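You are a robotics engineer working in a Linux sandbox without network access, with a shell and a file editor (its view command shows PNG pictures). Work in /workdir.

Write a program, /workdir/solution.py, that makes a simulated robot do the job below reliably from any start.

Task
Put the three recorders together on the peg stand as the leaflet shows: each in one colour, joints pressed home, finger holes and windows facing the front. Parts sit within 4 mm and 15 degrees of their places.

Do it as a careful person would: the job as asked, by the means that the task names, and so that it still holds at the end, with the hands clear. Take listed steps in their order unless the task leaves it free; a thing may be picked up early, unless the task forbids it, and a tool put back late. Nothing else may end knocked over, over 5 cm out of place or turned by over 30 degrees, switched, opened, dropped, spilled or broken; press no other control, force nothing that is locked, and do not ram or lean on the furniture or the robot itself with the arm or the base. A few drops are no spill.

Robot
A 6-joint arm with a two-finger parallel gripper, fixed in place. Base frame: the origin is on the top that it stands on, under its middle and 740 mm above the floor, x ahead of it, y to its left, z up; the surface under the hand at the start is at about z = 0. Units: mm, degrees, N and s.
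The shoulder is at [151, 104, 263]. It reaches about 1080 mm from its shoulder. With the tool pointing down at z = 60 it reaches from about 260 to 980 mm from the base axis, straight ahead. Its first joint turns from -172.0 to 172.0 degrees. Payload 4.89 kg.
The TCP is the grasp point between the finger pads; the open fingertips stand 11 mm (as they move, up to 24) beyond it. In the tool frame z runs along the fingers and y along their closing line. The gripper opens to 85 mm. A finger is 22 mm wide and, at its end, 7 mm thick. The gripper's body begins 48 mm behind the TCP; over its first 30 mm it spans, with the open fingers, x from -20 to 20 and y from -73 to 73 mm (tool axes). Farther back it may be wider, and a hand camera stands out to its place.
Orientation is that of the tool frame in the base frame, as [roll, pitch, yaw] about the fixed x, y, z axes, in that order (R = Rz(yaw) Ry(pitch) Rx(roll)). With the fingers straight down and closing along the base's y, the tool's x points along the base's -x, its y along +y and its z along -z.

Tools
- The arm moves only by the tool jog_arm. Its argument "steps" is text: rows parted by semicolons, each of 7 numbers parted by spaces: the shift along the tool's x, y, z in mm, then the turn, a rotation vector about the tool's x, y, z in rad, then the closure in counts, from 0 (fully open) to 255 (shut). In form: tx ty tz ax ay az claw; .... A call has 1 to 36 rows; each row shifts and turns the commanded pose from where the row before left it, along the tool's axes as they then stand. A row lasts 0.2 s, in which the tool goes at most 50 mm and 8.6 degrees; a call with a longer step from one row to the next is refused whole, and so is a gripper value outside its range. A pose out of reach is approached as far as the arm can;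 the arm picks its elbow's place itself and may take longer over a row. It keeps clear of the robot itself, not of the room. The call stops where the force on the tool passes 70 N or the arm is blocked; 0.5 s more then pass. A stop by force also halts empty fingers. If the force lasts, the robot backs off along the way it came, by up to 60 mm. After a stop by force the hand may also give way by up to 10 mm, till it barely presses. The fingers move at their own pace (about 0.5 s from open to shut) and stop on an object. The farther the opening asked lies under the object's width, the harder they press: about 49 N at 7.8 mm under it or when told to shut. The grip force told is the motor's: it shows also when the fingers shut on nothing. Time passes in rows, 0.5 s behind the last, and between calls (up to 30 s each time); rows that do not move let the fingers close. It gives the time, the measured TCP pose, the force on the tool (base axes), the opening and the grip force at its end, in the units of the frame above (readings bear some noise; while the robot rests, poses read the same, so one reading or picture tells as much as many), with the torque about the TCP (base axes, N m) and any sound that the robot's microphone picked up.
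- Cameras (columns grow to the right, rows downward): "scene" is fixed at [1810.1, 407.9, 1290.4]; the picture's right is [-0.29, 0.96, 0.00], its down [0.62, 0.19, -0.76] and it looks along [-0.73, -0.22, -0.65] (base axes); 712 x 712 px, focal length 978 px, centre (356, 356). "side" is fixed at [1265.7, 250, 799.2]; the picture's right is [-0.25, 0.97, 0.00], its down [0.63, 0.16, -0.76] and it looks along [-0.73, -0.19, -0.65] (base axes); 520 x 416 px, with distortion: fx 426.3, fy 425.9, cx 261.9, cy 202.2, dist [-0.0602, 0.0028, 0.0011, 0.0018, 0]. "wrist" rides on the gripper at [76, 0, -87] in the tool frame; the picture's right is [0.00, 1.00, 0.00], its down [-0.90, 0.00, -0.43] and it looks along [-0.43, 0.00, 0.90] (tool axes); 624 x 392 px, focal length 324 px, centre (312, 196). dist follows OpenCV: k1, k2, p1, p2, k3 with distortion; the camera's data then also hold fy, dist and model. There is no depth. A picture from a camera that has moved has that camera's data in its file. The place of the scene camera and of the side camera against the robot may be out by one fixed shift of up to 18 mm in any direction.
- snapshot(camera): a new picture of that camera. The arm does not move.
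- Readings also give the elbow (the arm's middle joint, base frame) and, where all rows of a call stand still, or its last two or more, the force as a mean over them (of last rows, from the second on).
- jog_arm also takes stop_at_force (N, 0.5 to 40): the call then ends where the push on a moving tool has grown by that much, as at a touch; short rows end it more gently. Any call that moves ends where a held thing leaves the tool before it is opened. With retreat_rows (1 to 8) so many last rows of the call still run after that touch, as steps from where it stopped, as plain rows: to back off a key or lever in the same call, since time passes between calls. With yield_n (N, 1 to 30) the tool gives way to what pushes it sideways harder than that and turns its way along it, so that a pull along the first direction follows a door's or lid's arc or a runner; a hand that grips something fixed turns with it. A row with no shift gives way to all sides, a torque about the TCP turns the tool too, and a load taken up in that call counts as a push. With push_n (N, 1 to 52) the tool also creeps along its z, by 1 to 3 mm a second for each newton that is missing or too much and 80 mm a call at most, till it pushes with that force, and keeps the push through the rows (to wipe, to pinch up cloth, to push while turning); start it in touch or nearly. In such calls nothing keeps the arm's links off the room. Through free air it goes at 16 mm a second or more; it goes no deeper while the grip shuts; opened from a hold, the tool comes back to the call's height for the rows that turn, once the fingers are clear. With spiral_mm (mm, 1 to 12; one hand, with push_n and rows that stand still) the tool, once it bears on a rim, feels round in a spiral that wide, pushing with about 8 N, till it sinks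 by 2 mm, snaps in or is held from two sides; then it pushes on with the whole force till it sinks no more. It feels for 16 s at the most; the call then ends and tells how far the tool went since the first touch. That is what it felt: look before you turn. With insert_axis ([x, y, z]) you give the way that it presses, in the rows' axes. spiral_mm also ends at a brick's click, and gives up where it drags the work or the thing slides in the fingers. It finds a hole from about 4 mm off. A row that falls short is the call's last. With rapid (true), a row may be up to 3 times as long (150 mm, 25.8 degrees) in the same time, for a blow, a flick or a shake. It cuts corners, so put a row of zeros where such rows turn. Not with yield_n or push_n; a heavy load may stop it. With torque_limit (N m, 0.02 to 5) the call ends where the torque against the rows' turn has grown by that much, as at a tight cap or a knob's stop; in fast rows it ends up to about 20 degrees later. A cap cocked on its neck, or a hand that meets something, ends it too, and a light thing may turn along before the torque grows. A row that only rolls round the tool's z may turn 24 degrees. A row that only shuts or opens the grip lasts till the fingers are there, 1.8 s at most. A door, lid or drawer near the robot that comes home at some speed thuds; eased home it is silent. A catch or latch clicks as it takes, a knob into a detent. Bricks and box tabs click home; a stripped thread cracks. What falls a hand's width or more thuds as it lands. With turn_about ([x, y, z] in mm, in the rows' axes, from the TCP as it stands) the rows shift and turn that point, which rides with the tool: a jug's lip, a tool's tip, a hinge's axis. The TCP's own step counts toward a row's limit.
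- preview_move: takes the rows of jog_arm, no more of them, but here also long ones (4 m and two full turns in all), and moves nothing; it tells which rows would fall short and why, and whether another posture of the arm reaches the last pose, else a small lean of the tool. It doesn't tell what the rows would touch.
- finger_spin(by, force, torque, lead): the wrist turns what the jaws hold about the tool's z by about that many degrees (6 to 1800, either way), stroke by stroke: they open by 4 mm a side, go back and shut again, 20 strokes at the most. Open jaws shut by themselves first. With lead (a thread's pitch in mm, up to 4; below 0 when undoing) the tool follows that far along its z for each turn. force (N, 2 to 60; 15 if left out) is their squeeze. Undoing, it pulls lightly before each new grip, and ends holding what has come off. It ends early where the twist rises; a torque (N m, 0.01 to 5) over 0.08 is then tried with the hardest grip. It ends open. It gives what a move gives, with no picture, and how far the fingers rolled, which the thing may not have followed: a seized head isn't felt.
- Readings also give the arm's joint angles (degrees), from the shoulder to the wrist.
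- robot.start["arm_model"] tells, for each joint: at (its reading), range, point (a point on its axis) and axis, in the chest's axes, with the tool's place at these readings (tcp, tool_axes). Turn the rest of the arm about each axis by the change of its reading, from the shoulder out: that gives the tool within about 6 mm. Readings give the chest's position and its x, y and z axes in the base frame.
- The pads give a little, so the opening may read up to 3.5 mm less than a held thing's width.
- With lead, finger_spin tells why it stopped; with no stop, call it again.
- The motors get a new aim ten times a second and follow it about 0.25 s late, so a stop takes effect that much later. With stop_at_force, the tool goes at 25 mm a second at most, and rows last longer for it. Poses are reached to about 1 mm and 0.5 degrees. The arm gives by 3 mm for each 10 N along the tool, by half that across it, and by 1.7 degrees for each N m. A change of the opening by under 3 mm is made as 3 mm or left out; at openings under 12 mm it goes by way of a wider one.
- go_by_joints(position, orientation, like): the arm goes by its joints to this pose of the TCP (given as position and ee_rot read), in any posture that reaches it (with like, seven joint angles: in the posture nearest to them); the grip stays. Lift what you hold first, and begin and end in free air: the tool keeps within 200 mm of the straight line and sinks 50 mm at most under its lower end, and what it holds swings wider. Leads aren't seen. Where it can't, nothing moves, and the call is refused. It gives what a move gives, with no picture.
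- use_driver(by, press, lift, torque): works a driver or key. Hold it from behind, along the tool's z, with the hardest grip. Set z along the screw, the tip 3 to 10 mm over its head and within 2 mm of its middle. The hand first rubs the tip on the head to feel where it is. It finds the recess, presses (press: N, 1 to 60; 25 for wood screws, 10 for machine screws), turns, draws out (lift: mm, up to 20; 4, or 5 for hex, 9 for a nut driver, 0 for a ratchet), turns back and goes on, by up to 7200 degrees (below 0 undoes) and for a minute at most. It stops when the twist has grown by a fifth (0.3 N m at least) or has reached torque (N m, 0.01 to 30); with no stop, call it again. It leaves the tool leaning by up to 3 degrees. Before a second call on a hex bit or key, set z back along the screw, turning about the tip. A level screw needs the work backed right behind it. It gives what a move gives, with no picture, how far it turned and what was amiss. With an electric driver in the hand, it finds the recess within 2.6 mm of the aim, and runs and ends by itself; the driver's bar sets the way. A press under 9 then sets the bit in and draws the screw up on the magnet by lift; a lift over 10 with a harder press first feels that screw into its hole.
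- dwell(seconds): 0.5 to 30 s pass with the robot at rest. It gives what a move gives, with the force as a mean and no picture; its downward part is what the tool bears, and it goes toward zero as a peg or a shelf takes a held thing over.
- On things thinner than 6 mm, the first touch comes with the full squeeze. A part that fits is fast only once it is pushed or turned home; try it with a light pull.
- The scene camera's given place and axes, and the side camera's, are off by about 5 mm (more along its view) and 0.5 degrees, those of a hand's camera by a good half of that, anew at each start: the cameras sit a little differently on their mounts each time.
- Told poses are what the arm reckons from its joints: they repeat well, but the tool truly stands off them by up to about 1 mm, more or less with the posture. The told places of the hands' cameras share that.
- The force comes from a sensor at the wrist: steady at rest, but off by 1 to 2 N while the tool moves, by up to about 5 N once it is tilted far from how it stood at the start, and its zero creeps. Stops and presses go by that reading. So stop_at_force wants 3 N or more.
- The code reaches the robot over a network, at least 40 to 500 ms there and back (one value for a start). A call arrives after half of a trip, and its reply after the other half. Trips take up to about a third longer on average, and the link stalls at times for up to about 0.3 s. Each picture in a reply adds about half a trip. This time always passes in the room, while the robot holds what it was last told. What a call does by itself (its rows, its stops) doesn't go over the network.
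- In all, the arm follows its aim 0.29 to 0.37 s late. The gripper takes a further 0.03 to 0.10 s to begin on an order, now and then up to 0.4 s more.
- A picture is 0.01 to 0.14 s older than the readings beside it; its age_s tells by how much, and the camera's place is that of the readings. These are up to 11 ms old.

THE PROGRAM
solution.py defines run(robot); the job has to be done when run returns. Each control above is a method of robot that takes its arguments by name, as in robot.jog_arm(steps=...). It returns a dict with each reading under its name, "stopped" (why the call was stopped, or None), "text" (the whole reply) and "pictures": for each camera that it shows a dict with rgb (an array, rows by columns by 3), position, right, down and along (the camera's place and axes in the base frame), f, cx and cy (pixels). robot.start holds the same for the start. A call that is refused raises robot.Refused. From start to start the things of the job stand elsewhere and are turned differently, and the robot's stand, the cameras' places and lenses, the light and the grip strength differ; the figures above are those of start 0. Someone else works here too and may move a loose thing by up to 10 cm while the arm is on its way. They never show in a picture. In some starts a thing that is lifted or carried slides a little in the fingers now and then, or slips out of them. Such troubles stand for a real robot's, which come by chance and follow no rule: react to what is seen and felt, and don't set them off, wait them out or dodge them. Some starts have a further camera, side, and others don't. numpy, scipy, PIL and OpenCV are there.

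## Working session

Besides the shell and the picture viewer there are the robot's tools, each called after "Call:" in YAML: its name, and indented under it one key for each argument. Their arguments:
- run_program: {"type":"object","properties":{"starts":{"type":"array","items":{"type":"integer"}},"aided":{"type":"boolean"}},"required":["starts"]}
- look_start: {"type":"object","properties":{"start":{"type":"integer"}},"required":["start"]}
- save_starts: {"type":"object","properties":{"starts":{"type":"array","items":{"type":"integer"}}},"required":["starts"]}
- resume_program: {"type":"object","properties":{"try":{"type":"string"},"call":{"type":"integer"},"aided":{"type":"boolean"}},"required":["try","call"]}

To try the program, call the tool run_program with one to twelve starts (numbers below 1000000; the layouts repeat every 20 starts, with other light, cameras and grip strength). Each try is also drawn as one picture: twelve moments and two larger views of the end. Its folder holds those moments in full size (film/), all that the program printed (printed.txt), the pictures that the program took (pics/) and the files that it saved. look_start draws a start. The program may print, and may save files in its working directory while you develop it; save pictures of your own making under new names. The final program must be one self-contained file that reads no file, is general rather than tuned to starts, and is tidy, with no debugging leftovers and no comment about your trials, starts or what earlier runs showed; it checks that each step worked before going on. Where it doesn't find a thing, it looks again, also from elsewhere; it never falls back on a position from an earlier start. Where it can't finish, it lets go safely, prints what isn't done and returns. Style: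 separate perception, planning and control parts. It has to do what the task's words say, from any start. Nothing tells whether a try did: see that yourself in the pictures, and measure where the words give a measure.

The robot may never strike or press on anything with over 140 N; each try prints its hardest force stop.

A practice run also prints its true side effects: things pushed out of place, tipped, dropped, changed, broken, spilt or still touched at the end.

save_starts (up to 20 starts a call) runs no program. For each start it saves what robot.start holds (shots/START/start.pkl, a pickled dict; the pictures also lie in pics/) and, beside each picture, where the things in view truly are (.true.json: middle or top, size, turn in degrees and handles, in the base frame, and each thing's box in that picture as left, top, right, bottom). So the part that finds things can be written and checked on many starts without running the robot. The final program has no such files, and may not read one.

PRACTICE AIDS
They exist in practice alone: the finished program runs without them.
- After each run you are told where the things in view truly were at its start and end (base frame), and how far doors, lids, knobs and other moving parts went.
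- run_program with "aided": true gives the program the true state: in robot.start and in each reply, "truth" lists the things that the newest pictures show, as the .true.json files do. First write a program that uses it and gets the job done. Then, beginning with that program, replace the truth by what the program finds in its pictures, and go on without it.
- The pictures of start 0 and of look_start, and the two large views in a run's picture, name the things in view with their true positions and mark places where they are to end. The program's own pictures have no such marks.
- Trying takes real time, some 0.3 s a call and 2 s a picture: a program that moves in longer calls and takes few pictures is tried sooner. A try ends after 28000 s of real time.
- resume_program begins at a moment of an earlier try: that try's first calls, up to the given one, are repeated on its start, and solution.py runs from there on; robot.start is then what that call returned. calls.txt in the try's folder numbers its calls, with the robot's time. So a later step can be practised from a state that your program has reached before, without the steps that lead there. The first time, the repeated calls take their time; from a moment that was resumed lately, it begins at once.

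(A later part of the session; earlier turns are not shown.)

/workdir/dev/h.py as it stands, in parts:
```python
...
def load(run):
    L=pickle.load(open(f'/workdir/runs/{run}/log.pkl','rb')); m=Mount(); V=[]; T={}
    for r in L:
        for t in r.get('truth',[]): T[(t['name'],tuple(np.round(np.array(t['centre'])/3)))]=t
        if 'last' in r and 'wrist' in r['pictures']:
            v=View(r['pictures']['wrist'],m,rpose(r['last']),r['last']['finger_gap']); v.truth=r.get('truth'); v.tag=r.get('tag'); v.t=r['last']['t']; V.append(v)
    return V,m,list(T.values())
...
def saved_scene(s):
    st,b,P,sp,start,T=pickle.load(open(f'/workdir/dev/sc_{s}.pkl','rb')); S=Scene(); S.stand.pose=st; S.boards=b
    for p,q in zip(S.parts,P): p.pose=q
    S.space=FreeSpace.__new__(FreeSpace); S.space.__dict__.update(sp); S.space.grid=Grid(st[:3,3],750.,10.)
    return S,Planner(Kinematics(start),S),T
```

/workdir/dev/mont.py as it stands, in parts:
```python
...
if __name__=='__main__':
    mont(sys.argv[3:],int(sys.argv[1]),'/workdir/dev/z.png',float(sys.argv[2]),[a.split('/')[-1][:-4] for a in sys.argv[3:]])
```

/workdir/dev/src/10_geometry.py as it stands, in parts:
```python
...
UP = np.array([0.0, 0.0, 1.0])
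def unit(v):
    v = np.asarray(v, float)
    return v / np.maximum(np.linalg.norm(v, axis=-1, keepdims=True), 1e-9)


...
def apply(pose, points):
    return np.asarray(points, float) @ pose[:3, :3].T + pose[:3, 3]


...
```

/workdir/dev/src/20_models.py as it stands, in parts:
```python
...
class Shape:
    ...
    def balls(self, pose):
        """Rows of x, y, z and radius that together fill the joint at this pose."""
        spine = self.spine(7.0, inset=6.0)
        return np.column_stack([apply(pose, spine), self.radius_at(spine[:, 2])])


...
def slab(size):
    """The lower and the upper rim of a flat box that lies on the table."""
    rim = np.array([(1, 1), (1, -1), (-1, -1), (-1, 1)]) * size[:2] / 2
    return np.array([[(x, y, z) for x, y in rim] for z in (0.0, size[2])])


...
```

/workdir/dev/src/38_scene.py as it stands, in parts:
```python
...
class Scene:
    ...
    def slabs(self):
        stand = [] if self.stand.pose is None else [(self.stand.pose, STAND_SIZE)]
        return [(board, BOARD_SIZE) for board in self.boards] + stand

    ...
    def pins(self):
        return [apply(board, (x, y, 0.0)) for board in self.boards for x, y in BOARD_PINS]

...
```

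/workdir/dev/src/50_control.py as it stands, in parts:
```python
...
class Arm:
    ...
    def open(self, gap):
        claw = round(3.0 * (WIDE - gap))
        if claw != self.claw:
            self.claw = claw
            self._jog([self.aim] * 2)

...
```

```bash
cd /workdir && cat dev/src/44* dev/src/50* dev/src/60*; cat dev/b_plan.py dev/b_scene.py
```

```text
class Planner:
    """Chooses viewpoints, grasps and routes that keep the arm clear of the things on the table."""

    def __init__(self, kinematics, scene):
        self.kinematics, self.scene = kinematics, scene

    # ---- Clearances ----

    def _body(self, tool, gap, hold=None):
        """Balls on the corners of the hand and in the joint that it holds."""
        corners = apply(tool, hand_corners(gap))
        load = [] if hold is None else [hold.part.shape.balls(tool @ hold.offset)]
        return np.vstack([np.pad(corners, ((0, 0), (0, 1)))] + load)

    def _hand_room(self, tool, boxes, balls):
        """The least gap between boxes that ride with the tool and any of these balls."""
        centres = apply(invert(tool), balls[:, :3])[:, None]
        outside = np.maximum(np.maximum(boxes[:, 0] - centres, centres - boxes[:, 1]), 0.0)
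        return np.min(np.linalg.norm(outside, axis=2) - balls[:, 3:])

    def risk(self, tool, obstacles):
        """A cost for reaching straight down to this pose; infinite where the arm would touch."""
        joints, body = self.kinematics.joints(tool), self._body(tool, AJAR)
        if joints is None or np.min(body[:, 2] - self.scene.ground(body[:, :3], 3.0)) < 2.5:
            return math.inf
        links = self.kinematics.link_balls(joints)
        swept = np.vstack([hand_boxes(AJAR), hand_boxes(34.0)[:4], hand_boxes(24.0)[:4]])
        room = min(self._hand_room(shifted(tool, rise * UP), swept, obstacles) for rise in (0, 15, 40))
        room = min(room, 0.5 * gaps_between(links, obstacles).min())
        if room < 1.5:
            return math.inf
        unseen = sum(max(0.0, 10.0 - self.scene.clearance(balls).min()) for balls in (body, links))
        return 150.0 / min(room, 15.0) - 10.0 + 0.5 * unseen

    def headroom(self, tool, gap, hold, obstacles):
        """Below zero where this pose is not well above everything that is or may come near it."""
        joints, body = self.kinematics.joints(tool, spare=0.0), self._body(tool, gap, hold)
        if joints is None:
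            return -math.inf
        links = self.kinematics.link_balls(joints)
        near = cdist(body[:, :2], obstacles[:, :2]) < 100.0
        tops = np.max(near * (obstacles[:, 2] + obstacles[:, 3]), axis=1, initial=STAND_SIZE[2])
        return min(np.min(body[:, 2] - body[:, 3] - tops) - 20.0,
                   self.scene.clearance(body).min() - 10.0,
                   np.min(gaps_between(links, obstacles), initial=99.0) - 15.0)

    # ---- Routes ----

    def above(self, tool, gap, hold=None):
        """The lowest pose straight over this one that has headroom, as far as the arm reaches."""
        obstacles = self.scene.obstacles()
        while (self.headroom(tool, gap, hold, obstacles) < 0.0
               and self.kinematics.joints(shifted(tool, 10.0 * UP)) is not None):
            tool = shifted(tool, 10.0 * UP)
        return tool

    def route(self, start, goal, gap, hold):
        """Poses that lead up, across at the lowest height that has headroom, and down."""
        obstacles, ends = self.scene.obstacles(), [start, goal]
        best, most = None, -math.inf
        for height in np.arange(min(start[2, 3], goal[2, 3]), 600.0, 20.0):
            for i, pose in enumerate((start, goal)):
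                raised = self.kinematics.within_reach(shifted(pose, (height - pose[2, 3]) * UP))
                if raised is not None and height > pose[2, 3]:
                    ends[i] = raised
            first, last = (self.kinematics.joints(pose, spare=-8.0) for pose in ends)
            if first is None or last is None:
                continue
            across = ends[:1] + self.kinematics.sweep(first, last)
            room = min(self.headroom(pose, gap, hold, obstacles) for pose in across[::-2] + ends[:1])
            if room > most + 5.0 or room >= 0.0:
                best, most = across + [goal], room
            if room >= 0.0:
                break
        return best

    # ---- Viewpoints ----

    def ring(self, centre, height, offset, count=5):
        """Poses all round a place on the table, with the camera looking in."""
        bearing = self.kinematics.bearing(centre)
        poses = []
        for azimuth in bearing + 166.0 + np.linspace(-140.0, 140.0, count):
            wanted = make_pose(np.append(centre[:2], height) + offset * level(azimuth),
                               hand_down(azimuth))
            tries = (self.kinematics.within_reach(shifted(wanted, outward * level(bearing)))
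                     for outward in (0, -40, 40, -80, 80, -120, 120, -180, 180))
            poses += itertools.islice((pose for pose in tries if pose is not None), 1)
        return poses

    def close_view(self, target, azimuth, part):
        """A pose from which the camera has a free sight of a joint from this side, or None."""
        obstacles, others = self.scene.obstacles(), self.scene.joint_balls(part)
        others = others[np.linalg.norm(others[:, :2] - target[:2], axis=1) > 8.0]
        for distance, elevation in itertools.product((230, 290, 350, 420), (42, 52, 62)):
            axes = hand_down(azimuth, 62.0 - elevation)
            eye = target + distance * (math.cos(math.radians(elevation)) * level(azimuth)
                                       + math.sin(math.radians(elevation)) * UP)
            tool = make_pose(eye - axes @ CAMERA, axes)
            if (self.kinematics.joints(tool) is not None and not hidden(target[None], eye, others)[0]
                    and self.headroom(tool, WIDE, None, obstacles) >= 0.0):
                return tool
        return None

    # ---- Grasps ----

    def mounting_grasp(self, part):
        """The best hold on a standing joint for taking it to its seat, or None."""
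        obstacles, seat = self.scene.obstacles(part), self.scene.seat(part)
        own = [np.linalg.norm(obstacles[:, :2] - pose[:2, 3], axis=1) < 8.0
               for pose in (part.pose, seat)]
        obstacles = obstacles[~(own[0] | own[1])]
        best, least = None, math.inf
        for lean, azimuth in itertools.product((0, 12, -12, 24, -24, 36, -36), range(-180, 180, 6)):
            cost = abs(lean) * (0.3 if part.shape is FOOT else 0.8) + min(abs(azimuth), 60) / 15.0
            if cost >= least:
                continue
            hold = Hold(part, invert(make_pose(part.shape.grip * UP, hand_down(azimuth, lean))))
            take, put = hold.tool_for(part.pose), hold.tool_for(seat)
            for tool, rise, price in ((take, 50, math.inf), (take, 150, 12.0), (put, 110, math.inf)):
                if self.kinematics.joints(shifted(tool, rise * UP)) is None:
                    cost += price
            for tool in (take, put):
                if cost < least:
                    cost += self.risk(tool, obstacles)
            if cost < least:
                best, least = hold, cost
        return best

    def righting_grasp(self, part):
        """The best slanting hold on a lying joint for standing it up, and its cost."""
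        obstacles, own = self.scene.obstacles(part), part.shape.balls(part.pose)
        frame = make_pose(part.pose[:3, 3], axes_from(part.pose[:3, 2], UP))
        best, least = None, math.inf
        for roll, side, slant, share, height in itertools.product(
                (0, 15, -15), (1, -1), (45, 55, 35, 65), (0.5, 0.6, 0.4, 0.7, 0.8), (12.0, 15.0)):
            cost = (0.2 * abs(roll) + 0.15 * abs(slant - 45) + height - 12.0 + (side < 0) * 2.0
                    + 0.1 * part.shape.length * abs(share - 0.5))
            tool = spun(frame, roll) @ make_pose([height, 0.0, share * part.shape.length],
                                                 hand_down(90 - 90 * side, side * slant))
            if (cost < least and self._hand_room(tool, hand_boxes(AJAR), own) > 4.0
                    and self.kinematics.joints(shifted(tool, 120.0 * UP)) is not None):
                cost += self.risk(tool, obstacles)
                if cost < least:
                    best, least = Hold(part, invert(tool) @ part.pose), cost
        return best, least

    def parking(self, hold, near):
        """An upright pose for the held joint on a bare part of the table, or None."""
        obstacles = self.scene.obstacles()

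        def detour(place):
            radius = np.linalg.norm((place - self.kinematics.shoulder)[:2])
            return 0.02 * np.linalg.norm((place - near)[:2]) + 0.05 * max(0, abs(radius - 570) - 130)

        best, least = None, math.inf
        for place in sorted(self.scene.space.bare_places(60.0), key=detour):
            if detour(place) + 1.0 >= least:
                break
            if (cdist(place[None, :2], obstacles[:, :2]).min() < 90.0
                    or self.scene.ground(place, 50.0) > 0.0):
                continue
            for turn in range(0, 360, 30):
                pose = spun(make_pose(place), turn)
                if self.kinematics.joints(shifted(hold.tool_for(pose), 150.0 * UP)) is not None:
                    cost = detour(place) + self.risk(hold.tool_for(pose), obstacles)
                    if cost < least:
                        best, least = pose, cost
        return best


# ======================================================================================
# Control
# ======================================================================================


class Setback(Exception):
    """A step did not work out; it may work after a new look."""


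class Arm:
    """Moves the tool through poses and keeps the newest readings."""

    STIFFNESS = 2.3  # N for each mm that the aim lies beyond a rigid thing

    def __init__(self, robot):
        self.robot, self.reading = robot, robot.start
        self.aim, self.claw = self.pose, 0

    @property
    def pose(self):
        axes = Rotation.from_euler("xyz", self.reading["ee_rot"], degrees=True).as_matrix()
        return make_pose(self.reading["position"], axes)

    @property
    def gap(self):
        return float(self.reading["finger_gap"])

    @property
    def push(self):
        """The force with which the tool bears down, plus the sensor's drift."""
        return float(self.reading["force"][2])

    @property
    def holding(self):
        return self.claw == 255 and self.gap > 10.0

    def heard_snap(self):
        return any(word in str(self.reading.get("heard")) for word in ("snap", "click"))

    def picture(self):
        return self.robot.snapshot(camera="wrist")["pictures"]["wrist"]

    def _jog(self, poses, **options):
        """One row to each pose; tells whether all were run without a stop."""
        for first in range(0, len(poses), 36):
            batch = poses[first:first + 36]
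            steps = [np.append((invert(a) @ b)[:3, 3], np.radians(turn_between(a, b)))
                     for a, b in zip([self.aim] + batch, batch)]
            rows = [" ".join(f"{value:.5f}" for value in step) + f" {self.claw}" for step in steps]
            self.reading = self.robot.jog_arm(steps="; ".join(rows), **options)
            if self.reading["stopped"]:
                self.aim = self.pose
                return False
            self.aim = batch[-1]
        return True

    def follow(self, waypoints, step=40.0):
        """Go through free air from one pose to the next."""
        poses = []
        for waypoint in waypoints:
            poses += line(poses[-1] if poses else self.aim, waypoint, step)
        if not self._jog(poses + poses[-1:]):
            raise Setback(f"the arm was stopped ({self.reading['stopped']})")
        distance, angle = separation(self.pose, self.aim)
        if distance > 2.5 or angle > 1.0:
            self.aim = self.pose
        if distance > 15.0 or angle > 5.0:
            raise Setback("the arm fell short of its aim")

    def settle(self, goal):
        """Go straight to a pose in free air, and make up for what the arm stays off it sideways."""
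        self.follow([goal], step=25.0)
        for _ in range(3):
            if np.linalg.norm((self.pose - goal)[:2, 3]) < 0.5 and separation(self.pose, goal)[1] < 0.3:
                break
            self.aim = self.pose
            self.follow([goal])

    def lower(self, depth, force, step=2.0):
        """Go down until the push has grown by this force; tells whether it did."""
        return not self._jog(line(self.aim, shifted(self.aim, -depth * UP), step),
                             stop_at_force=force)

    def bear_down(self, depth):
        """Lower the aim while the tool is in touch (or raise it, for a depth below zero)."""
        poses = line(self.aim, shifted(self.aim, -depth * UP), 4.0)
        self._jog(poses + poses[-1:])

    def ease_off(self, unloaded):
        """Raise the aim until the tool barely bears down; it never pulls."""
        for _ in range(4):
            if self.push - unloaded > 5.0:
                self.bear_down((2.5 + unloaded - self.push) / (1.25 * self.STIFFNESS))

    def feel_for_hole(self):
        """With the held joint on a rim: feel round until it sinks."""
        self.reading = self.robot.jog_arm(steps=f"0 0 0 0 0 0 {self.claw}", push_n=9.0, spiral_mm=5.0,
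                                          insert_axis=(-self.pose[2, :3]).tolist())
        self.aim = self.pose

    def open(self, gap):
        claw = round(3.0 * (WIDE - gap))
        if claw != self.claw:
            self.claw = claw
            self._jog([self.aim] * 2)

    def shut(self):
        self.claw = 255
        self._jog([self.aim] * 2)


# ======================================================================================
# The job
# ======================================================================================

ATTEMPTS = 6
TURN_LIMIT = 8.0  # a mounted joint whose front is off by more is turned right


class Job:
    def __init__(self, robot):
        self.arm = Arm(robot)
        self.scene = Scene()
        self.kinematics = Kinematics(robot.start)
        self.planner = Planner(self.kinematics, self.scene)
        self.troubles = (Setback, robot.Refused)
        self.hold = None

    # ---- Going and looking ----

    def go(self, goal):
        route = self.planner.route(self.arm.aim, goal, self.arm.gap, self.hold)
        if route is None:
            raise Setback("no route leads there")
        self.arm.follow(route)

    def look(self):
        view = View(self.arm.picture(), self.scene.mount, self.arm.pose, self.arm.gap)
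        self.scene.take_in(view)
        return view

    def look_around(self, centre, height=390.0, offset=130.0, count=5):
        """Go round a place, beginning at the nearer end of the ring, and yield the pictures."""
        poses = self.planner.ring(centre, height, offset, count)
        now = np.array(self.arm.reading["joint angles"])[Kinematics.MOVING]
        if poses and abs(self.kinematics.joints(poses[0]) - now).max() > abs(
                self.kinematics.joints(poses[-1]) - now).max():
            poses.reverse()
        for pose in poses:
            self.go(self.planner.above(pose, self.arm.gap, self.hold))
            yield self.look()

    def stations(self, first):
        """Places to look round: the given one, then others over the table, the nearest first."""
        bearing = self.kinematics.bearing(first)
        others = [self.kinematics.around(bearing + turn, radius, 0.0)
                  for turn in range(-70, 71, 35) for radius in (400.0, 720.0)]
        others.sort(key=lambda place: np.linalg.norm(place - first))
        return [first] + [place for place in others if np.linalg.norm((place - first)[:2]) > 150.0]

    def find_stand(self, near):
        for place in self.stations(near):
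            if any(view.dots >= 2 for view in self.look_around(place, 440.0, 0.0, 4)):
                return
        raise Setback("the peg stand is nowhere to be seen")

    def examine(self, centre):
        """Look at a place from all sides, for boards, missing joints and free space."""
        self.arm.open(WIDE)
        views = list(self.look_around(centre))
        self.scene.find_boards(centre, 300.0)
        self.scene.find_joints(centre, 300.0)
        for view in views:
            self.scene.carve(view)

    def survey(self):
        scene = self.scene
        self.find_stand(self.arm.pose[:3, 3])
        views = list(self.look_around(scene.stand.pose[:3, 3], 400.0, 100.0))
        centre = scene.stand.pose[:3, 3]
        scene.space = FreeSpace(centre, views)
        scene.find_boards(centre, 620.0)
        for board in sorted(scene.boards, key=lambda pose: self.kinematics.bearing(pose[:3, 3])):
            self.examine(board[:3, 3])
        for view in views:
            scene.carve(view)
        for place in self.stations(centre)[1:7]:
            if scene.missing():
                self.examine(place)

    def search(self, part):
        first = self.scene.stand.pose[:3, 3] if part.last_seen is None else part.last_seen
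        self.scene.views = []
        for place in self.stations(first * [1, 1, 0])[:5]:
            self.examine(place)
            if part.pose is not None:
                return
        raise Setback("it is nowhere to be seen")

    def find_front(self, part):
        """Look at a standing joint from the likeliest sides until its holes show."""
        target = part.pose[:3, 3] + part.shape.marks[0][0] * UP
        untried = np.ones(len(FRONT_ANGLES), bool)
        while not part.front_known:
            if not untried.any():
                part.lose()
                raise Setback("its holes do not show")
            darkness, shown = part.evidence + np.zeros((2, len(FRONT_ANGLES)))
            promise = ndimage.gaussian_filter1d(np.maximum(darkness, 0) - 0.25 * shown, 5, mode="wrap")
            azimuth = FRONT_ANGLES[untried][np.argmax(promise[untried])]
            untried &= np.abs(wrap(FRONT_ANGLES - azimuth)) > 25.0
            pose = self.planner.close_view(target, azimuth, part)
            if pose is not None:
                self.go(pose)
                self.confirm(part)

    def confirm(self, part):
        """Check in a new picture that a loose joint is where it was, and refine its pose."""
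        pose = self.scene.sight(part, self.look())
        if pose is None:
            part.lose()
            raise Setback("it is no longer where it was")
        part.pose = pose

    # ---- Taking and leaving ----

    def take(self, hold):
        part, arm = hold.part, self.arm
        self.go(self.planner.above(hold.tool_for(part.pose), WIDE))
        arm.open(AJAR)
        self.confirm(part)
        rise = part.shape.length - part.shape.grip + 35.0 if part.upright else 45.0
        arm.follow([shifted(hold.tool_for(part.pose), rise * UP)], step=25.0)
        self.confirm(part)
        arm.settle(shifted(hold.tool_for(part.pose), rise * UP))
        if arm.lower(rise, 6.0, step=5.0):
            part.lose()
            raise Setback("the hand met something on its way down")
        arm.shut()
        hold.offset = invert(arm.pose) @ part.pose
        part.lose()
        self.scene.views = []
        if not 16.0 < arm.gap < 2 * part.shape.radius + 3.0:
            arm.open(AJAR)
            raise Setback("the fingers did not close on it")
        self.hold = hold
        arm.follow([shifted(arm.aim, 45.0 * UP)], step=12.0)

    def hover(self, pose):
        """Bring the held joint over a pose and see how it sits in the fingers."""
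        hold = self.hold
        self.go(self.planner.above(hold.tool_for(pose), self.arm.gap, hold))
        view = self.look()
        if not self.arm.holding:
            raise Setback("it slipped out of the fingers")
        self.scene.sight_held(hold, view)
        return view

    def release(self, unloaded):
        """Let go of a joint that rests on something, and rise clear of it."""
        part, arm = self.hold.part, self.arm
        arm.ease_off(unloaded)
        part.pose = arm.pose @ self.hold.offset
        self.hold, self.scene.views = None, []
        arm.open(AJAR)
        top = part.pose[2, 3] + part.shape.length
        arm.follow([shifted(arm.aim, (top + 35.0 - arm.pose[2, 3]) * UP)], step=15.0)

    def park(self):
        """Stand the held joint on a bare part of the table."""
        hold, arm = self.hold, self.arm
        pose = self.planner.parking(hold, arm.pose[:3, 3])
        if pose is None:
            raise Setback("there is no room to stand it")
        self.hover(pose)
        arm.settle(shifted(hold.tool_for(pose), 15.0 * UP))
        unloaded = arm.push
        if not arm.lower(30.0, 3.5, step=1.5) or not arm.holding:
            raise Setback("it did not meet the table")
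        self.release(unloaded)
        hold.part.pose = pose

    def stand_up(self, part):
        for side in (90.0, -90.0):
            pose = self.planner.close_view(part.middle, heading(part.pose[:3, 2]) + side, part)
            if pose is not None:
                self.go(pose)
                self.confirm(part)
        part.pose, _ = self.scene.fit_loose(part, part.pose, self.scene.views_of(part.middle, 4),
                                            (3, 2, 1.5))
        hold, _ = self.planner.righting_grasp(part)
        if hold is None:
            raise Setback("it lies where the hand cannot take it")
        self.take(hold)
        self.park()

    def fetch(self, part):
        if part.pose is None:
            self.search(part)
        if not part.upright:
            self.stand_up(part)
        self.find_front(part)
        hold = self.planner.mounting_grasp(part)
        if hold is None:
            raise Setback("it stands where the hand cannot take it")
        self.take(hold)

    # ---- Fitting ----

    def shortfall(self):
        """How far the held joint still is above its place on the stand."""
        return (self.arm.pose @ self.hold.offset)[2, 3] - self.hold.part.shape.home

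    def engage(self):
        """Set the held joint into the mouth of its seat; gives the force read while unloaded."""
        hold, arm, scene = self.hold, self.arm, self.scene
        shape = hold.part.shape
        if not self.hover(scene.seat(hold.part)).dots:
            self.find_stand(scene.stand.pose[:3, 3])
        start = max(shape.travel, PEG_TOP - shape.home) + 8.0
        if np.linalg.norm((hold.tool_for(scene.seat(hold.part)) - arm.pose)[:2, 3]) > 8.0:
            self.hover(scene.seat(hold.part))
        arm.settle(shifted(hold.tool_for(scene.seat(hold.part)), start * UP))
        unloaded = arm.push
        if not arm.lower(start - shape.travel + 14.0, 4.0):
            raise Setback("it did not meet its seat")
        if arm.holding and self.shortfall() > shape.travel - 2.5:
            arm.feel_for_hole()
        if not arm.holding or self.shortfall() > shape.travel - 2.5:
            raise Setback("it did not enter its seat")
        return unloaded

    def press_home(self, unloaded):
        arm, shape = self.arm, self.hold.part.shape
        arm.lower(max(self.shortfall(), 1.0), 25.0, step=5.0)
        snapped = arm.heard_snap()
        for _ in range(40):
            push = arm.push - unloaded
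            if push > 60.0 or self.shortfall() < 2.0 and (snapped or push > shape.firm):
                break
            arm.bear_down(3.0)
            snapped |= arm.heard_snap()
        return snapped or self.shortfall() < 3.0

    def recover(self):
        """After a setback: rise out of any touch, and note a joint that has left the fingers."""
        arm = self.arm
        if self.hold is not None and not arm.holding:
            self.hold.part.last_seen = arm.pose[:3, 3]
            self.hold = None
        if self.hold is None:
            arm.open(AJAR)
        arm.follow([self.planner.above(arm.aim, arm.gap, self.hold)], step=15.0)

    def mount(self, part):
        if self.hold is None:
            self.fetch(part)
        unloaded = self.engage()
        self.press_home(unloaded)
        self.release(unloaded)
        part.pose, part.mounted = self.scene.seat(part), True

    def inspect(self, part):
        target = part.pose[:3, 3] + part.shape.marks[0][0] * UP
        for side in (0, 25, -25, 45, -45):
            pose = self.planner.close_view(target, heading(self.scene.stand.pose[:3, 0]) + side, part)
            if pose is not None:
                self.go(pose)
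                pose, turn = self.scene.sight_mounted(part, self.look())
                if turn is not None:
                    return pose, turn
        return None, None

    def attempt(self, step, part):
        """Do a step for a joint, going back to it after setbacks; tells whether it was done."""
        for _ in range(ATTEMPTS):
            try:
                step(part)
                return True
            except self.troubles as trouble:
                print(f"{part}: {trouble}")
                self.recover()
        return False

    def assemble(self):
        self.survey()
        for shape in SHAPES:
            parts = [part for part in self.scene.parts if part.shape is shape
                     and all(lower.mounted for lower in self.scene.below(part))]
            for part in parts:
                if part.pose is not None and not part.upright:
                    self.attempt(self.stand_up, part)
            for part in parts:
                if self.attempt(self.mount, part):
                    self.inspect(part)
                elif self.hold is not None:
                    self.park()


def run(robot):
    job = Job(robot)
    job.assemble()
exec(open('/workdir/dev/h.py').read())
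def cards(T):
    P=[]
    for t in T:
        if t['size'][0]>400 and t['size'][2]>200:
            h=t['size'][2]; p=make_pose([*t['centre'][:2],0],rotation(t['yaw']*UP))
            P.append(apply(p,[(x,-96.5+151.5*u,h*u) for x in np.linspace(-210,210,43) for u in np.linspace(0,1,30)]))
    return np.pad(np.vstack(P),((0,0),(0,1)))
def info(P,tool,obs,C):
    K=P.kinematics; q=K.joints(tool); L=K.link_balls(q); B=P._body(tool,AJAR)
    sw=np.vstack([hand_boxes(AJAR), hand_boxes(34.0)[:4], hand_boxes(24.0)[:4]])
    return f"room{P._hand_room(tool,sw,obs):.0f} link{gaps_between(L,obs).min():.0f} un{P.scene.clearance(B).min():.0f}/{P.scene.clearance(L).min():.0f} card{gaps_between(B,C).min():.0f}/{gaps_between(L,C).min():.0f}"
def one(s):
    S,P,T=saved_scene(s); C=cards(T); o=[]
    for sh in SHAPES:
        for p in S.parts:
            if p.pose is not None and not p.upright and sh is not FOOT:
                h,c=P.righting_grasp(p)
                if h is None: o.append(f'  R-{sh.name} {p} NONE'); continue
                t=h.tool_for(p.pose); o.append(f"  R-{sh.name} {p.colour} cost{c:.0f} tcp{invert(h.offset)[2,3]:.0f} tilt{angle_between(t[:3,2],-UP):.0f} camz{t[2,0]:.1f} roll{t[2,1]:.1f} "+info(P,t,S.obstacles(p),C))
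                if sh is HEAD:
                    p.pose=None; k=P.parking(h,t[:3,3]); o[-1]+=f" park {None if k is None else (k[:2,3].round(),info(P,h.tool_for(k),S.obstacles(),C))}"; p.pose=k
        for p in S.parts:
            if p.shape is sh and p.pose is not None and p.upright:
                h=P.mounting_grasp(p); obs=S.obstacles(p); seat=S.seat(p)
                obs=obs[(np.linalg.norm(obs[:,:2]-p.pose[:2,3],axis=1)>8)&(np.linalg.norm(obs[:,:2]-seat[:2,3],axis=1)>8)]
                if h is None: o.append(f'  {p} NONE')
                else:
                    t,u=h.tool_for(p.pose),h.tool_for(seat); r=P.risk(t,obs),P.risk(u,obs)
                    if max(r)>LIM or t[2,2]>-.9: o.append(f"  {p.colour[0]+sh.name[0]} lean{angle_between(t[:3,2],-UP):.0f} take {r[0]:.0f} {info(P,t,obs,C)}"+(f" | put {r[1]:.0f} {info(P,u,obs,C)}" if r[1]>5 else ''))
                p.pose,p.mounted=seat,True
    return f'== {s}\n'+'\n'.join(o)
LIM=8
if __name__=='__main__':
    import multiprocessing as mp; cv2.setNumThreads(1)
    for l in mp.Pool(2).imap(one,[int(a) for a in sys.argv[1:]]): print(l)
exec(open('/workdir/dev/h.py').read())
def one(name):
    R=Run(name); F=R.tagged('find'); old=name<'012'
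    n=F[min(1,len(F)-1)][0] if old else F[0][0]
    S=Scene(); T=R.truth(n); V=[]
    for r in R.snaps:
        if r['n']<=n:
            v=R.view(r,S.mount); k=S.stand.pose is not None; S.take_in(v)
            if k: V.append(v)
    S.stand.pose=stand_pose(max(S.stand.stays,key=lambda s:len(s[1]))[0])
    S.find_boards(S.stand.pose[:3,3],620.); S.find_joints([b[:3,3] for b in S.boards])
    S.space=FreeSpace(S.stand.pose[:3,3],V[:5])
    for v in V: S.carve(v)
    rep=report(S,T)
    for p in S.parts:
        if p.pose is not None and p.upright:
            t=min([t for s,_,t in tparts(T) if s is p.shape],key=lambda t:np.linalg.norm(p.middle-t['centre'])); p.pose=make_pose(p.pose[:3,3],rotation((t['yaw']-90)*UP))
    pickle.dump((S.stand.pose,S.boards,[p.pose for p in S.parts],{k:v for k,v in S.space.__dict__.items() if k!='grid'},R.L[0],T),open(f'dev/sc_{int(name.split("start")[1])%20}.pkl','wb'))
    return name+' '+rep
if __name__=='__main__':
    import multiprocessing as mp; cv2.setNumThreads(1)
    for l in mp.Pool(2).imap(one,[a.split('/')[-1] for a in sys.argv[1:]]): print(l)
```

View /workdir/start0/pics/000_scene.png

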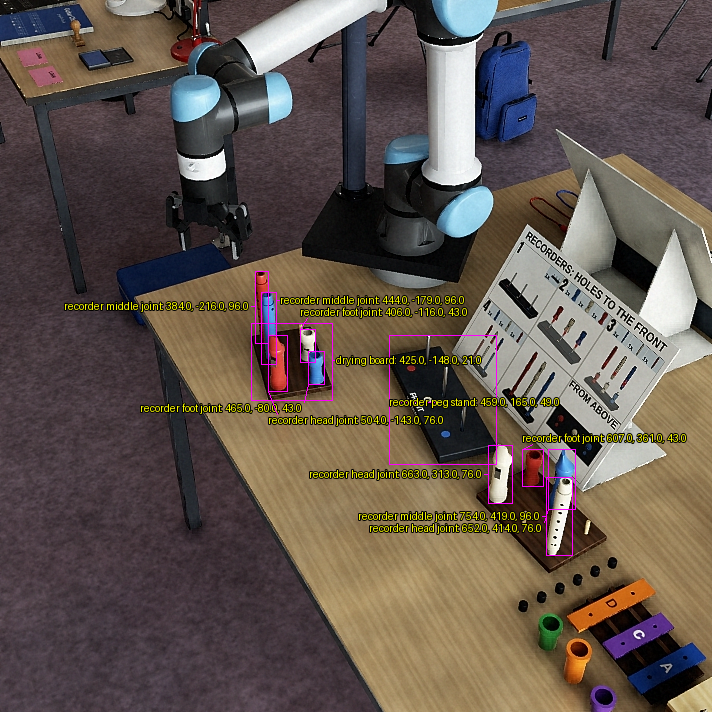

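```bash
cd /workdir && cat dev/t.py && python - <<'E'
exec(open('dev/t.py').read())
import json,glob
import numpy as np
for s in range(20):
    T={}
    for f in glob.glob(f'shots/{s}/pics/*.true.json')+glob.glob(f'shots/{s}/*.true.json'):
        d=json.load(open(f))
        d=d if isinstance(d,list) else d.get('things',d)
        for t in d: T[(t['name'],tuple(t['centre']))]=t
    if s==1: 
        for t in T.values(): print({k:v for k,v in t.items() if k!='box'})
E
```

```text
import json,glob
def truth(s):
    T={}
    for f in glob.glob(f'/workdir/shots/{s}/pics/*.true.json'):
        for t in json.load(open(f))['things']:
            T[(t['name'],tuple(t.get('centre',t.get('top',[]))))]=t
    return [T[k] for k in sorted(T)]
if __name__=='__main__':
  for s in range(20):
    print('--',s)
    o=[]
    for t in truth(s):
        n=t['name'].replace('recorder ','').replace(' joint','')
        o.append(f"{n}{[int(x) for x in t['centre']]}y{t['yaw']:.0f}"+(f" T{t['tilt']} z{t['foot_top_z']} {[(k,v) for k,v in t.items() if k not in ('name','centre','size','yaw','tilt','foot_top_z','box')]}" if t['tilt'] else ''))
    print('; '.join(o).replace(', ',','))
-- 0
drying board[425,-148,21]y31; foot[406,-116,43]y91; foot[465,-80,43]y-4; foot[607,361,43]y-16; head[504,-143,76]y81; head[652,414,76]y9; head[663,313,76]y74; middle[384,-216,96]y61; middle[444,-179,96]y-24; middle[754,419,96]y94; peg stand[459,165,49]y33
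-- 1
drying board[493,-109,21]y106; leaflet[145,-375,133]y89; pin cap[345,40,7]y90; pin cap[380,40,7]y90; pin cap[415,40,7]y90; pin cap[450,40,7]y90; foot[344,-737,43]y148; foot[347,-667,43]y53; foot[477,-186,43]y41; head[421,-669,76]y138; head[458,-119,76]y66; head[549,-147,26]y-109 T87 z[4.0,48.0] []; middle[416,-809,96]y118; middle[418,-739,96]y33; middle[510,-31,96]y151; peg stand[412,-408,49]y47
-- 2
leaflet[136,-365,133]y89; foot[337,-709,43]y150; foot[337,-639,43]y55; foot[521,-152,43]y-7; head[411,-640,76]y140; head[456,9,16]y128 T90 z[-1.0,32.0] []; head[552,-168,26]y167 T87 z[4.0,49.0] []; middle[411,-780,96]y120; middle[411,-710,96]y35; middle[658,-73,96]y103; peg stand[353,-352,49]y-85
-- 3
foot[336,-95,43]y119; foot[372,-35,43]y24; foot[619,310,43]y-147; head[435,-73,76]y109; head[649,225,15]y-120 T90 z[-4.0,34.0] []; head[661,376,76]y3; middle[364,-193,96]y89; middle[400,-133,96]y4; middle[762,370,96]y88; peg stand[563,130,49]y153
-- 4
drying board[421,-209,21]y97; pin cap[445,40,7]y90; pin cap[480,40,7]y90; pin cap[515,40,7]y90; pin cap[550,40,7]y90; pin cap[585,40,7]y90; foot[392,-696,43]y149; foot[393,-626,43]y54; foot[393,-283,43]y32; head[385,-213,76]y57; head[465,-257,26]y15 T87 z[8.0,45.0] []; head[467,-628,76]y139; middle[449,-135,96]y142; middle[464,-768,96]y119; middle[466,-698,96]y34; peg stand[537,-413,49]y8
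-- 5
drying board[458,-178,21]y22; foot[443,-164,43]y-47; foot[509,-117,43]y-13; foot[773,124,43]y3; head[537,-185,76]y72; head[799,189,76]y28; head[842,117,28]y105 T90 z[12.0,43.0] []; middle[408,-238,96]y52; middle[473,-212,96]y-33; middle[893,227,96]y113; peg stand[513,175,49]y45
-- 6
drying board[797,320,21]y56; leaflet[313,270,133]y46; patch chart[123,457,170]y-135; foot[481,-113,43]y108; foot[528,-61,43]y13; foot[718,302,43]y-179; head[582,-111,76]y98; head[766,341,76]y16; head[788,242,76]y81; middle[488,-215,96]y78; middle[535,-163,96]y-7; middle[867,357,96]y101; peg stand[538,161,49]y26
-- 7
leaflet[470,319,133]y48; patch chart[194,386,170]y-135; foot[375,-142,43]y116; foot[414,-84,43]y21; foot[793,228,43]y-47; head[475,-126,76]y106; head[795,160,25]y-45 T93 z[3.0,47.0] []; head[859,250,76]y-22; middle[396,-242,96]y86; middle[436,-184,96]y1; middle[949,202,96]y63; peg stand[617,78,49]y-39
-- 8
drying board[590,342,21]y42; leaflet[311,348,133]y42; pin cap[672,445,7]y45; pin cap[697,421,7]y45; pin cap[721,396,7]y45; pin cap[746,371,7]y45; foot[370,-161,43]y79; foot[436,-138,43]y-16; foot[513,323,43]y-23; head[463,-184,26]y-112 T87 z[4.0,48.0] []; head[562,268,76]y67; head[565,370,76]y2; middle[327,-253,96]y49; middle[394,-231,96]y-36; middle[666,362,96]y87; peg stand[445,68,49]y128
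-- 9
drying board[742,252,21]y69; leaflet[300,291,133]y36; pin cap[742,445,7]y45; pin cap[767,421,7]y45; pin cap[792,396,7]y45; pin cap[817,371,7]y45; foot[455,-118,43]y77; foot[522,-98,43]y-18; foot[682,199,43]y4; head[564,-169,25]y161 T90 z[6.0,44.0] []; head[708,265,76]y29; head[838,115,16]y145 T90 z[-3.0,34.0] []; middle[409,-209,96]y47; middle[476,-189,96]y-38; middle[802,304,96]y114; peg stand[435,115,49]y50
-- 10
leaflet[185,-392,133]y93; patch chart[-36,-490,170]y-90; foot[431,-742,43]y151; foot[431,-672,43]y56; foot[431,-161,43]y28; head[296,-118,16]y-168 T90 z[-2.0,33.0] []; head[505,-671,76]y141; head[589,-156,16]y178 T90 z[-2.0,33.0] []; middle[497,-17,96]y138; middle[505,-741,96]y36; middle[506,-811,96]y121; peg stand[423,-397,49]y113
-- 11
drying board[432,251,21]y123; leaflet[326,-193,133]y130; foot[439,172,43]y58; foot[770,-149,43]y67; foot[785,-218,43]y162; head[401,231,76]y83; head[500,230,26]y-99 T87 z[4.0,48.0] []; head[842,-133,76]y152; middle[424,330,96]y168; middle[857,-202,96]y47; middle[872,-270,96]y132; peg stand[563,-51,49]y176
-- 12
leaflet[512,365,133]y40; patch chart[194,386,170]y-135; foot[371,-135,43]y127; foot[399,-70,43]y32; foot[727,279,43]y-19; head[551,-155,16]y139 T90 z[-1.0,32.0] []; head[776,329,76]y6; head[780,227,76]y71; middle[411,-228,96]y97; middle[438,-164,96]y12; middle[878,328,96]y91; peg stand[629,94,49]y3
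-- 13
leaflet[358,211,133]y44; patch chart[194,386,170]y-135; foot[371,-44,43]y93; foot[429,-5,43]y-2; foot[768,195,43]y-25; head[470,-67,76]y83; head[816,138,76]y65; head[822,240,76]y0; middle[353,-144,96]y63; middle[411,-106,96]y-22; middle[923,228,96]y85; peg stand[673,72,49]y146
-- 14
drying board[376,-131,21]y20; foot[364,-97,43]y80; foot[430,-73,43]y-15; foot[672,279,43]y-77; head[455,-142,76]y70; head[699,226,76]y61; head[726,320,27]y154 T90 z[9.0,45.0] []; middle[323,-190,96]y50; middle[389,-166,96]y-35; middle[812,309,96]y81; peg stand[547,107,49]y170
-- 15
drying board[563,-148,21]y94; leaflet[144,-454,133]y94; foot[375,-660,43]y5; foot[376,-571,43]y48; foot[530,-220,43]y29; head[449,-580,76]y133; head[526,-150,76]y54; head[604,-215,76]y119; middle[433,-719,96]y113; middle[441,-650,96]y28; middle[595,-75,96]y139; peg stand[484,-403,49]y-174
-- 16
leaflet[152,-459,133]y87; patch bay[-245,-440,50]y-90; patch chart[-86,-440,170]y-90; foot[353,-690,43]y69; foot[405,-621,43]y28; foot[563,-225,43]y22; head[471,-655,76]y113; head[566,-155,76]y47; head[637,-228,76]y112; middle[407,-780,96]y93; middle[439,-718,96]y8; middle[643,-88,96]y132; peg stand[358,-353,49]y80
-- 17
drying board[415,-154,21]y82; leaflet[399,339,133]y48; foot[361,-141,43]y-143; foot[389,-79,43]y47; foot[791,106,43]y-10; head[462,-90,76]y132; head[831,163,76]y15; head[852,64,76]y80; middle[442,-228,96]y112; middle[452,-159,96]y27; middle[932,179,96]y100; peg stand[533,170,49]y32
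-- 18
drying board[503,-51,21]y56; foot[472,-30,43]y116; foot[512,28,43]y21; foot[675,362,43]y-32; head[573,-13,76]y106; head[715,300,76]y58; head[734,400,76]y-7; middle[495,-129,96]y86; middle[534,-71,96]y1; middle[833,376,96]y78; peg stand[440,227,49]y52
-- 19
drying board[796,242,21]y45; leaflet[422,230,133]y45; patch chart[231,361,170]y-135; foot[562,-192,43]y110; foot[607,-138,43]y15; foot[720,219,43]y-20; head[664,-186,76]y100; head[770,268,76]y5; head[781,141,25]y-102 T90 z[6.0,44.0] []; middle[574,-293,96]y80; middle[619,-239,96]y-5; middle[871,266,96]y90; peg stand[612,26,49]y134
{'name': 'recorder peg stand', 'centre': [412.0, -408.0, 49.0], 'size': [290.0, 110.0, 98.0], 'yaw': 47.0, 'tilt': 0, 'foot_top_z': [0.0, 98.0]}
{'name': 'recorder foot joint', 'centre': [477.0, -186.0, 43.0], 'size': [30.0, 30.0, 62.0], 'yaw': 41.0, 'tilt': 0, 'foot_top_z': [12.0, 74.0]}
{'name': 'recorder foot joint', 'centre': [344.0, -737.0, 43.0], 'size': [30.0, 30.0, 62.0], 'yaw': 148.0, 'tilt': 0, 'foot_top_z': [12.0, 74.0]}
{'name': 'recorder foot joint', 'centre': [347.0, -667.0, 43.0], 'size': [30.0, 30.0, 62.0], 'yaw': 53.0, 'tilt': 0, 'foot_top_z': [12.0, 74.0]}
{'name': 'recorder middle joint', 'centre': [416.0, -809.0, 96.0], 'size': [24.0, 24.0, 168.0], 'yaw': 118.0, 'tilt': 0, 'foot_top_z': [12.0, 180.0]}
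{'name': 'recorder head joint', 'centre': [421.0, -669.0, 76.0], 'size': [31.0, 31.0, 128.0], 'yaw': 138.0, 'tilt': 0, 'foot_top_z': [12.0, 140.0]}
{'name': 'recorder middle joint', 'centre': [510.0, -31.0, 96.0], 'size': [24.0, 24.0, 168.0], 'yaw': 151.0, 'tilt': 0, 'foot_top_z': [12.0, 180.0]}
{'name': 'recorder head joint', 'centre': [549.0, -147.0, 26.0], 'size': [31.0, 31.0, 128.0], 'yaw': -109.0, 'tilt': 87, 'foot_top_z': [4.0, 48.0]}
{'name': 'recorder middle joint', 'centre': [418.0, -739.0, 96.0], 'size': [24.0, 24.0, 168.0], 'yaw': 33.0, 'tilt': 0, 'foot_top_z': [12.0, 180.0]}
{'name': 'recorder head joint', 'centre': [458.0, -119.0, 76.0], 'size': [31.0, 31.0, 128.0], 'yaw': 66.0, 'tilt': 0, 'foot_top_z': [12.0, 140.0]}
{'name': 'drying board', 'centre': [493.0, -109.0, 21.0], 'size': [190.0, 125.0, 42.0], 'yaw': 106.0, 'tilt': 0, 'foot_top_z': [0.0, 42.0]}
{'name': 'leaflet', 'centre': [145.0, -375.0, 133.0], 'size': [420.0, 193.0, 265.0], 'yaw': 89.0, 'tilt': 0, 'foot_top_z': [0.0, 265.0]}
{'name': 'pin cap', 'centre': [380.0, 40.0, 7.0], 'size': [14.0, 14.0, 14.0], 'yaw': 90.0, 'tilt': 0, 'foot_top_z': [0.0, 14.0]}
{'name': 'pin cap', 'centre': [415.0, 40.0, 7.0], 'size': [14.0, 14.0, 14.0], 'yaw': 90.0, 'tilt': 0, 'foot_top_z': [0.0, 14.0]}
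{'name': 'pin cap', 'centre': [345.0, 40.0, 7.0], 'size': [14.0, 14.0, 14.0], 'yaw': 90.0, 'tilt': 0, 'foot_top_z': [0.0, 14.0]}
{'name': 'pin cap', 'centre': [450.0, 40.0, 7.0], 'size': [14.0, 14.0, 14.0], 'yaw': 90.0, 'tilt': 0, 'foot_top_z': [0.0, 14.0]}
```

```bash
cd /workdir && export OMP_NUM_THREADS=1 OPENBLAS_NUM_THREADS=1 && cat dev/mont.py && cat > dev/a.py <<'E'
exec(open('/workdir/dev/h.py').read())
ims=[]
for s in (1,2,3,4,5,7,8,9,10,11,12,14):
    S,P,T=saved_scene(s)
    L=[p for p in S.parts if p.pose is not None and not p.upright]
    c=np.mean([p.middle for p in L],0) if L else S.boards[0][:3,3]
    im=np.full((400,400,3),235,np.uint8); k=1.0 if len(L)>1 else 1.4
    px=lambda q:(int(200+k*(q[1]-c[1])*-1),int(200-k*(q[0]-c[0])))
    for pose,size in S.slabs():
        cv2.polylines(im,[np.array([px(q) for q in apply(pose,slab(size)[0])])],True,(40,70,120),1)
    for p in S.parts:
        if p.pose is None: continue
        col={'red':(40,40,220),'ivory':(150,200,200),'blue':(220,100,40)}[p.colour]
        for b in p.shape.balls(p.pose): cv2.circle(im,px(b),int(k*b[3]),col,-1)
        cv2.putText(im,p.shape.name[0],px(p.pose[:3,3]),0,0.5,(0,0,0),1)
    for q in S.pins(): cv2.circle(im,px(q),int(3*k),(0,0,0),-1)
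    d=unit(P.kinematics.shoulder[:2]-c[:2]); cv2.arrowedLine(im,(40,60),(int(40-30*d[1]),int(60-30*d[0])),(0,0,0),2)
    cv2.putText(im,str(s)+' '+' '.join(f"z{p.pose[2,3]:.0f}-{apply(p.pose,128*UP)[2]:.0f}" for p in L),(5,18),0,0.6,(0,0,0),2); cv2.rectangle(im,(0,0),(399,399),(0,0,0))
    ims.append(im)
cv2.imwrite('dev/z.png',np.vstack([np.hstack(ims[i:i+4]) for i in range(0,12,4)]))
E
python dev/a.py
```

```text
import cv2,sys,numpy as np
def mont(ims,cols,out,scale=1,labels=None):
    ims=[cv2.imread(i) if isinstance(i,str) else i for i in ims]
    if scale!=1: ims=[cv2.resize(i,None,fx=scale,fy=scale,interpolation=cv2.INTER_CUBIC if scale>1 else cv2.INTER_AREA) for i in ims]
    h=max(i.shape[0] for i in ims);w=max(i.shape[1] for i in ims)
    rows=-(-len(ims)//cols); M=np.zeros((rows*h,cols*w,3),np.uint8)
    for k,i in enumerate(ims):
        M[k//cols*h:k//cols*h+i.shape[0],k%cols*w:k%cols*w+i.shape[1]]=i
        if labels: cv2.putText(M,str(labels[k]),(k%cols*w+3,k//cols*h+14),0,0.5,(0,255,255),1)
    cv2.imwrite(out,M)
if __name__=='__main__':
    mont(sys.argv[3:],int(sys.argv[1]),'/workdir/dev/z.png',float(sys.argv[2]),[a.split('/')[-1][:-4] for a in sys.argv[3:]])
```

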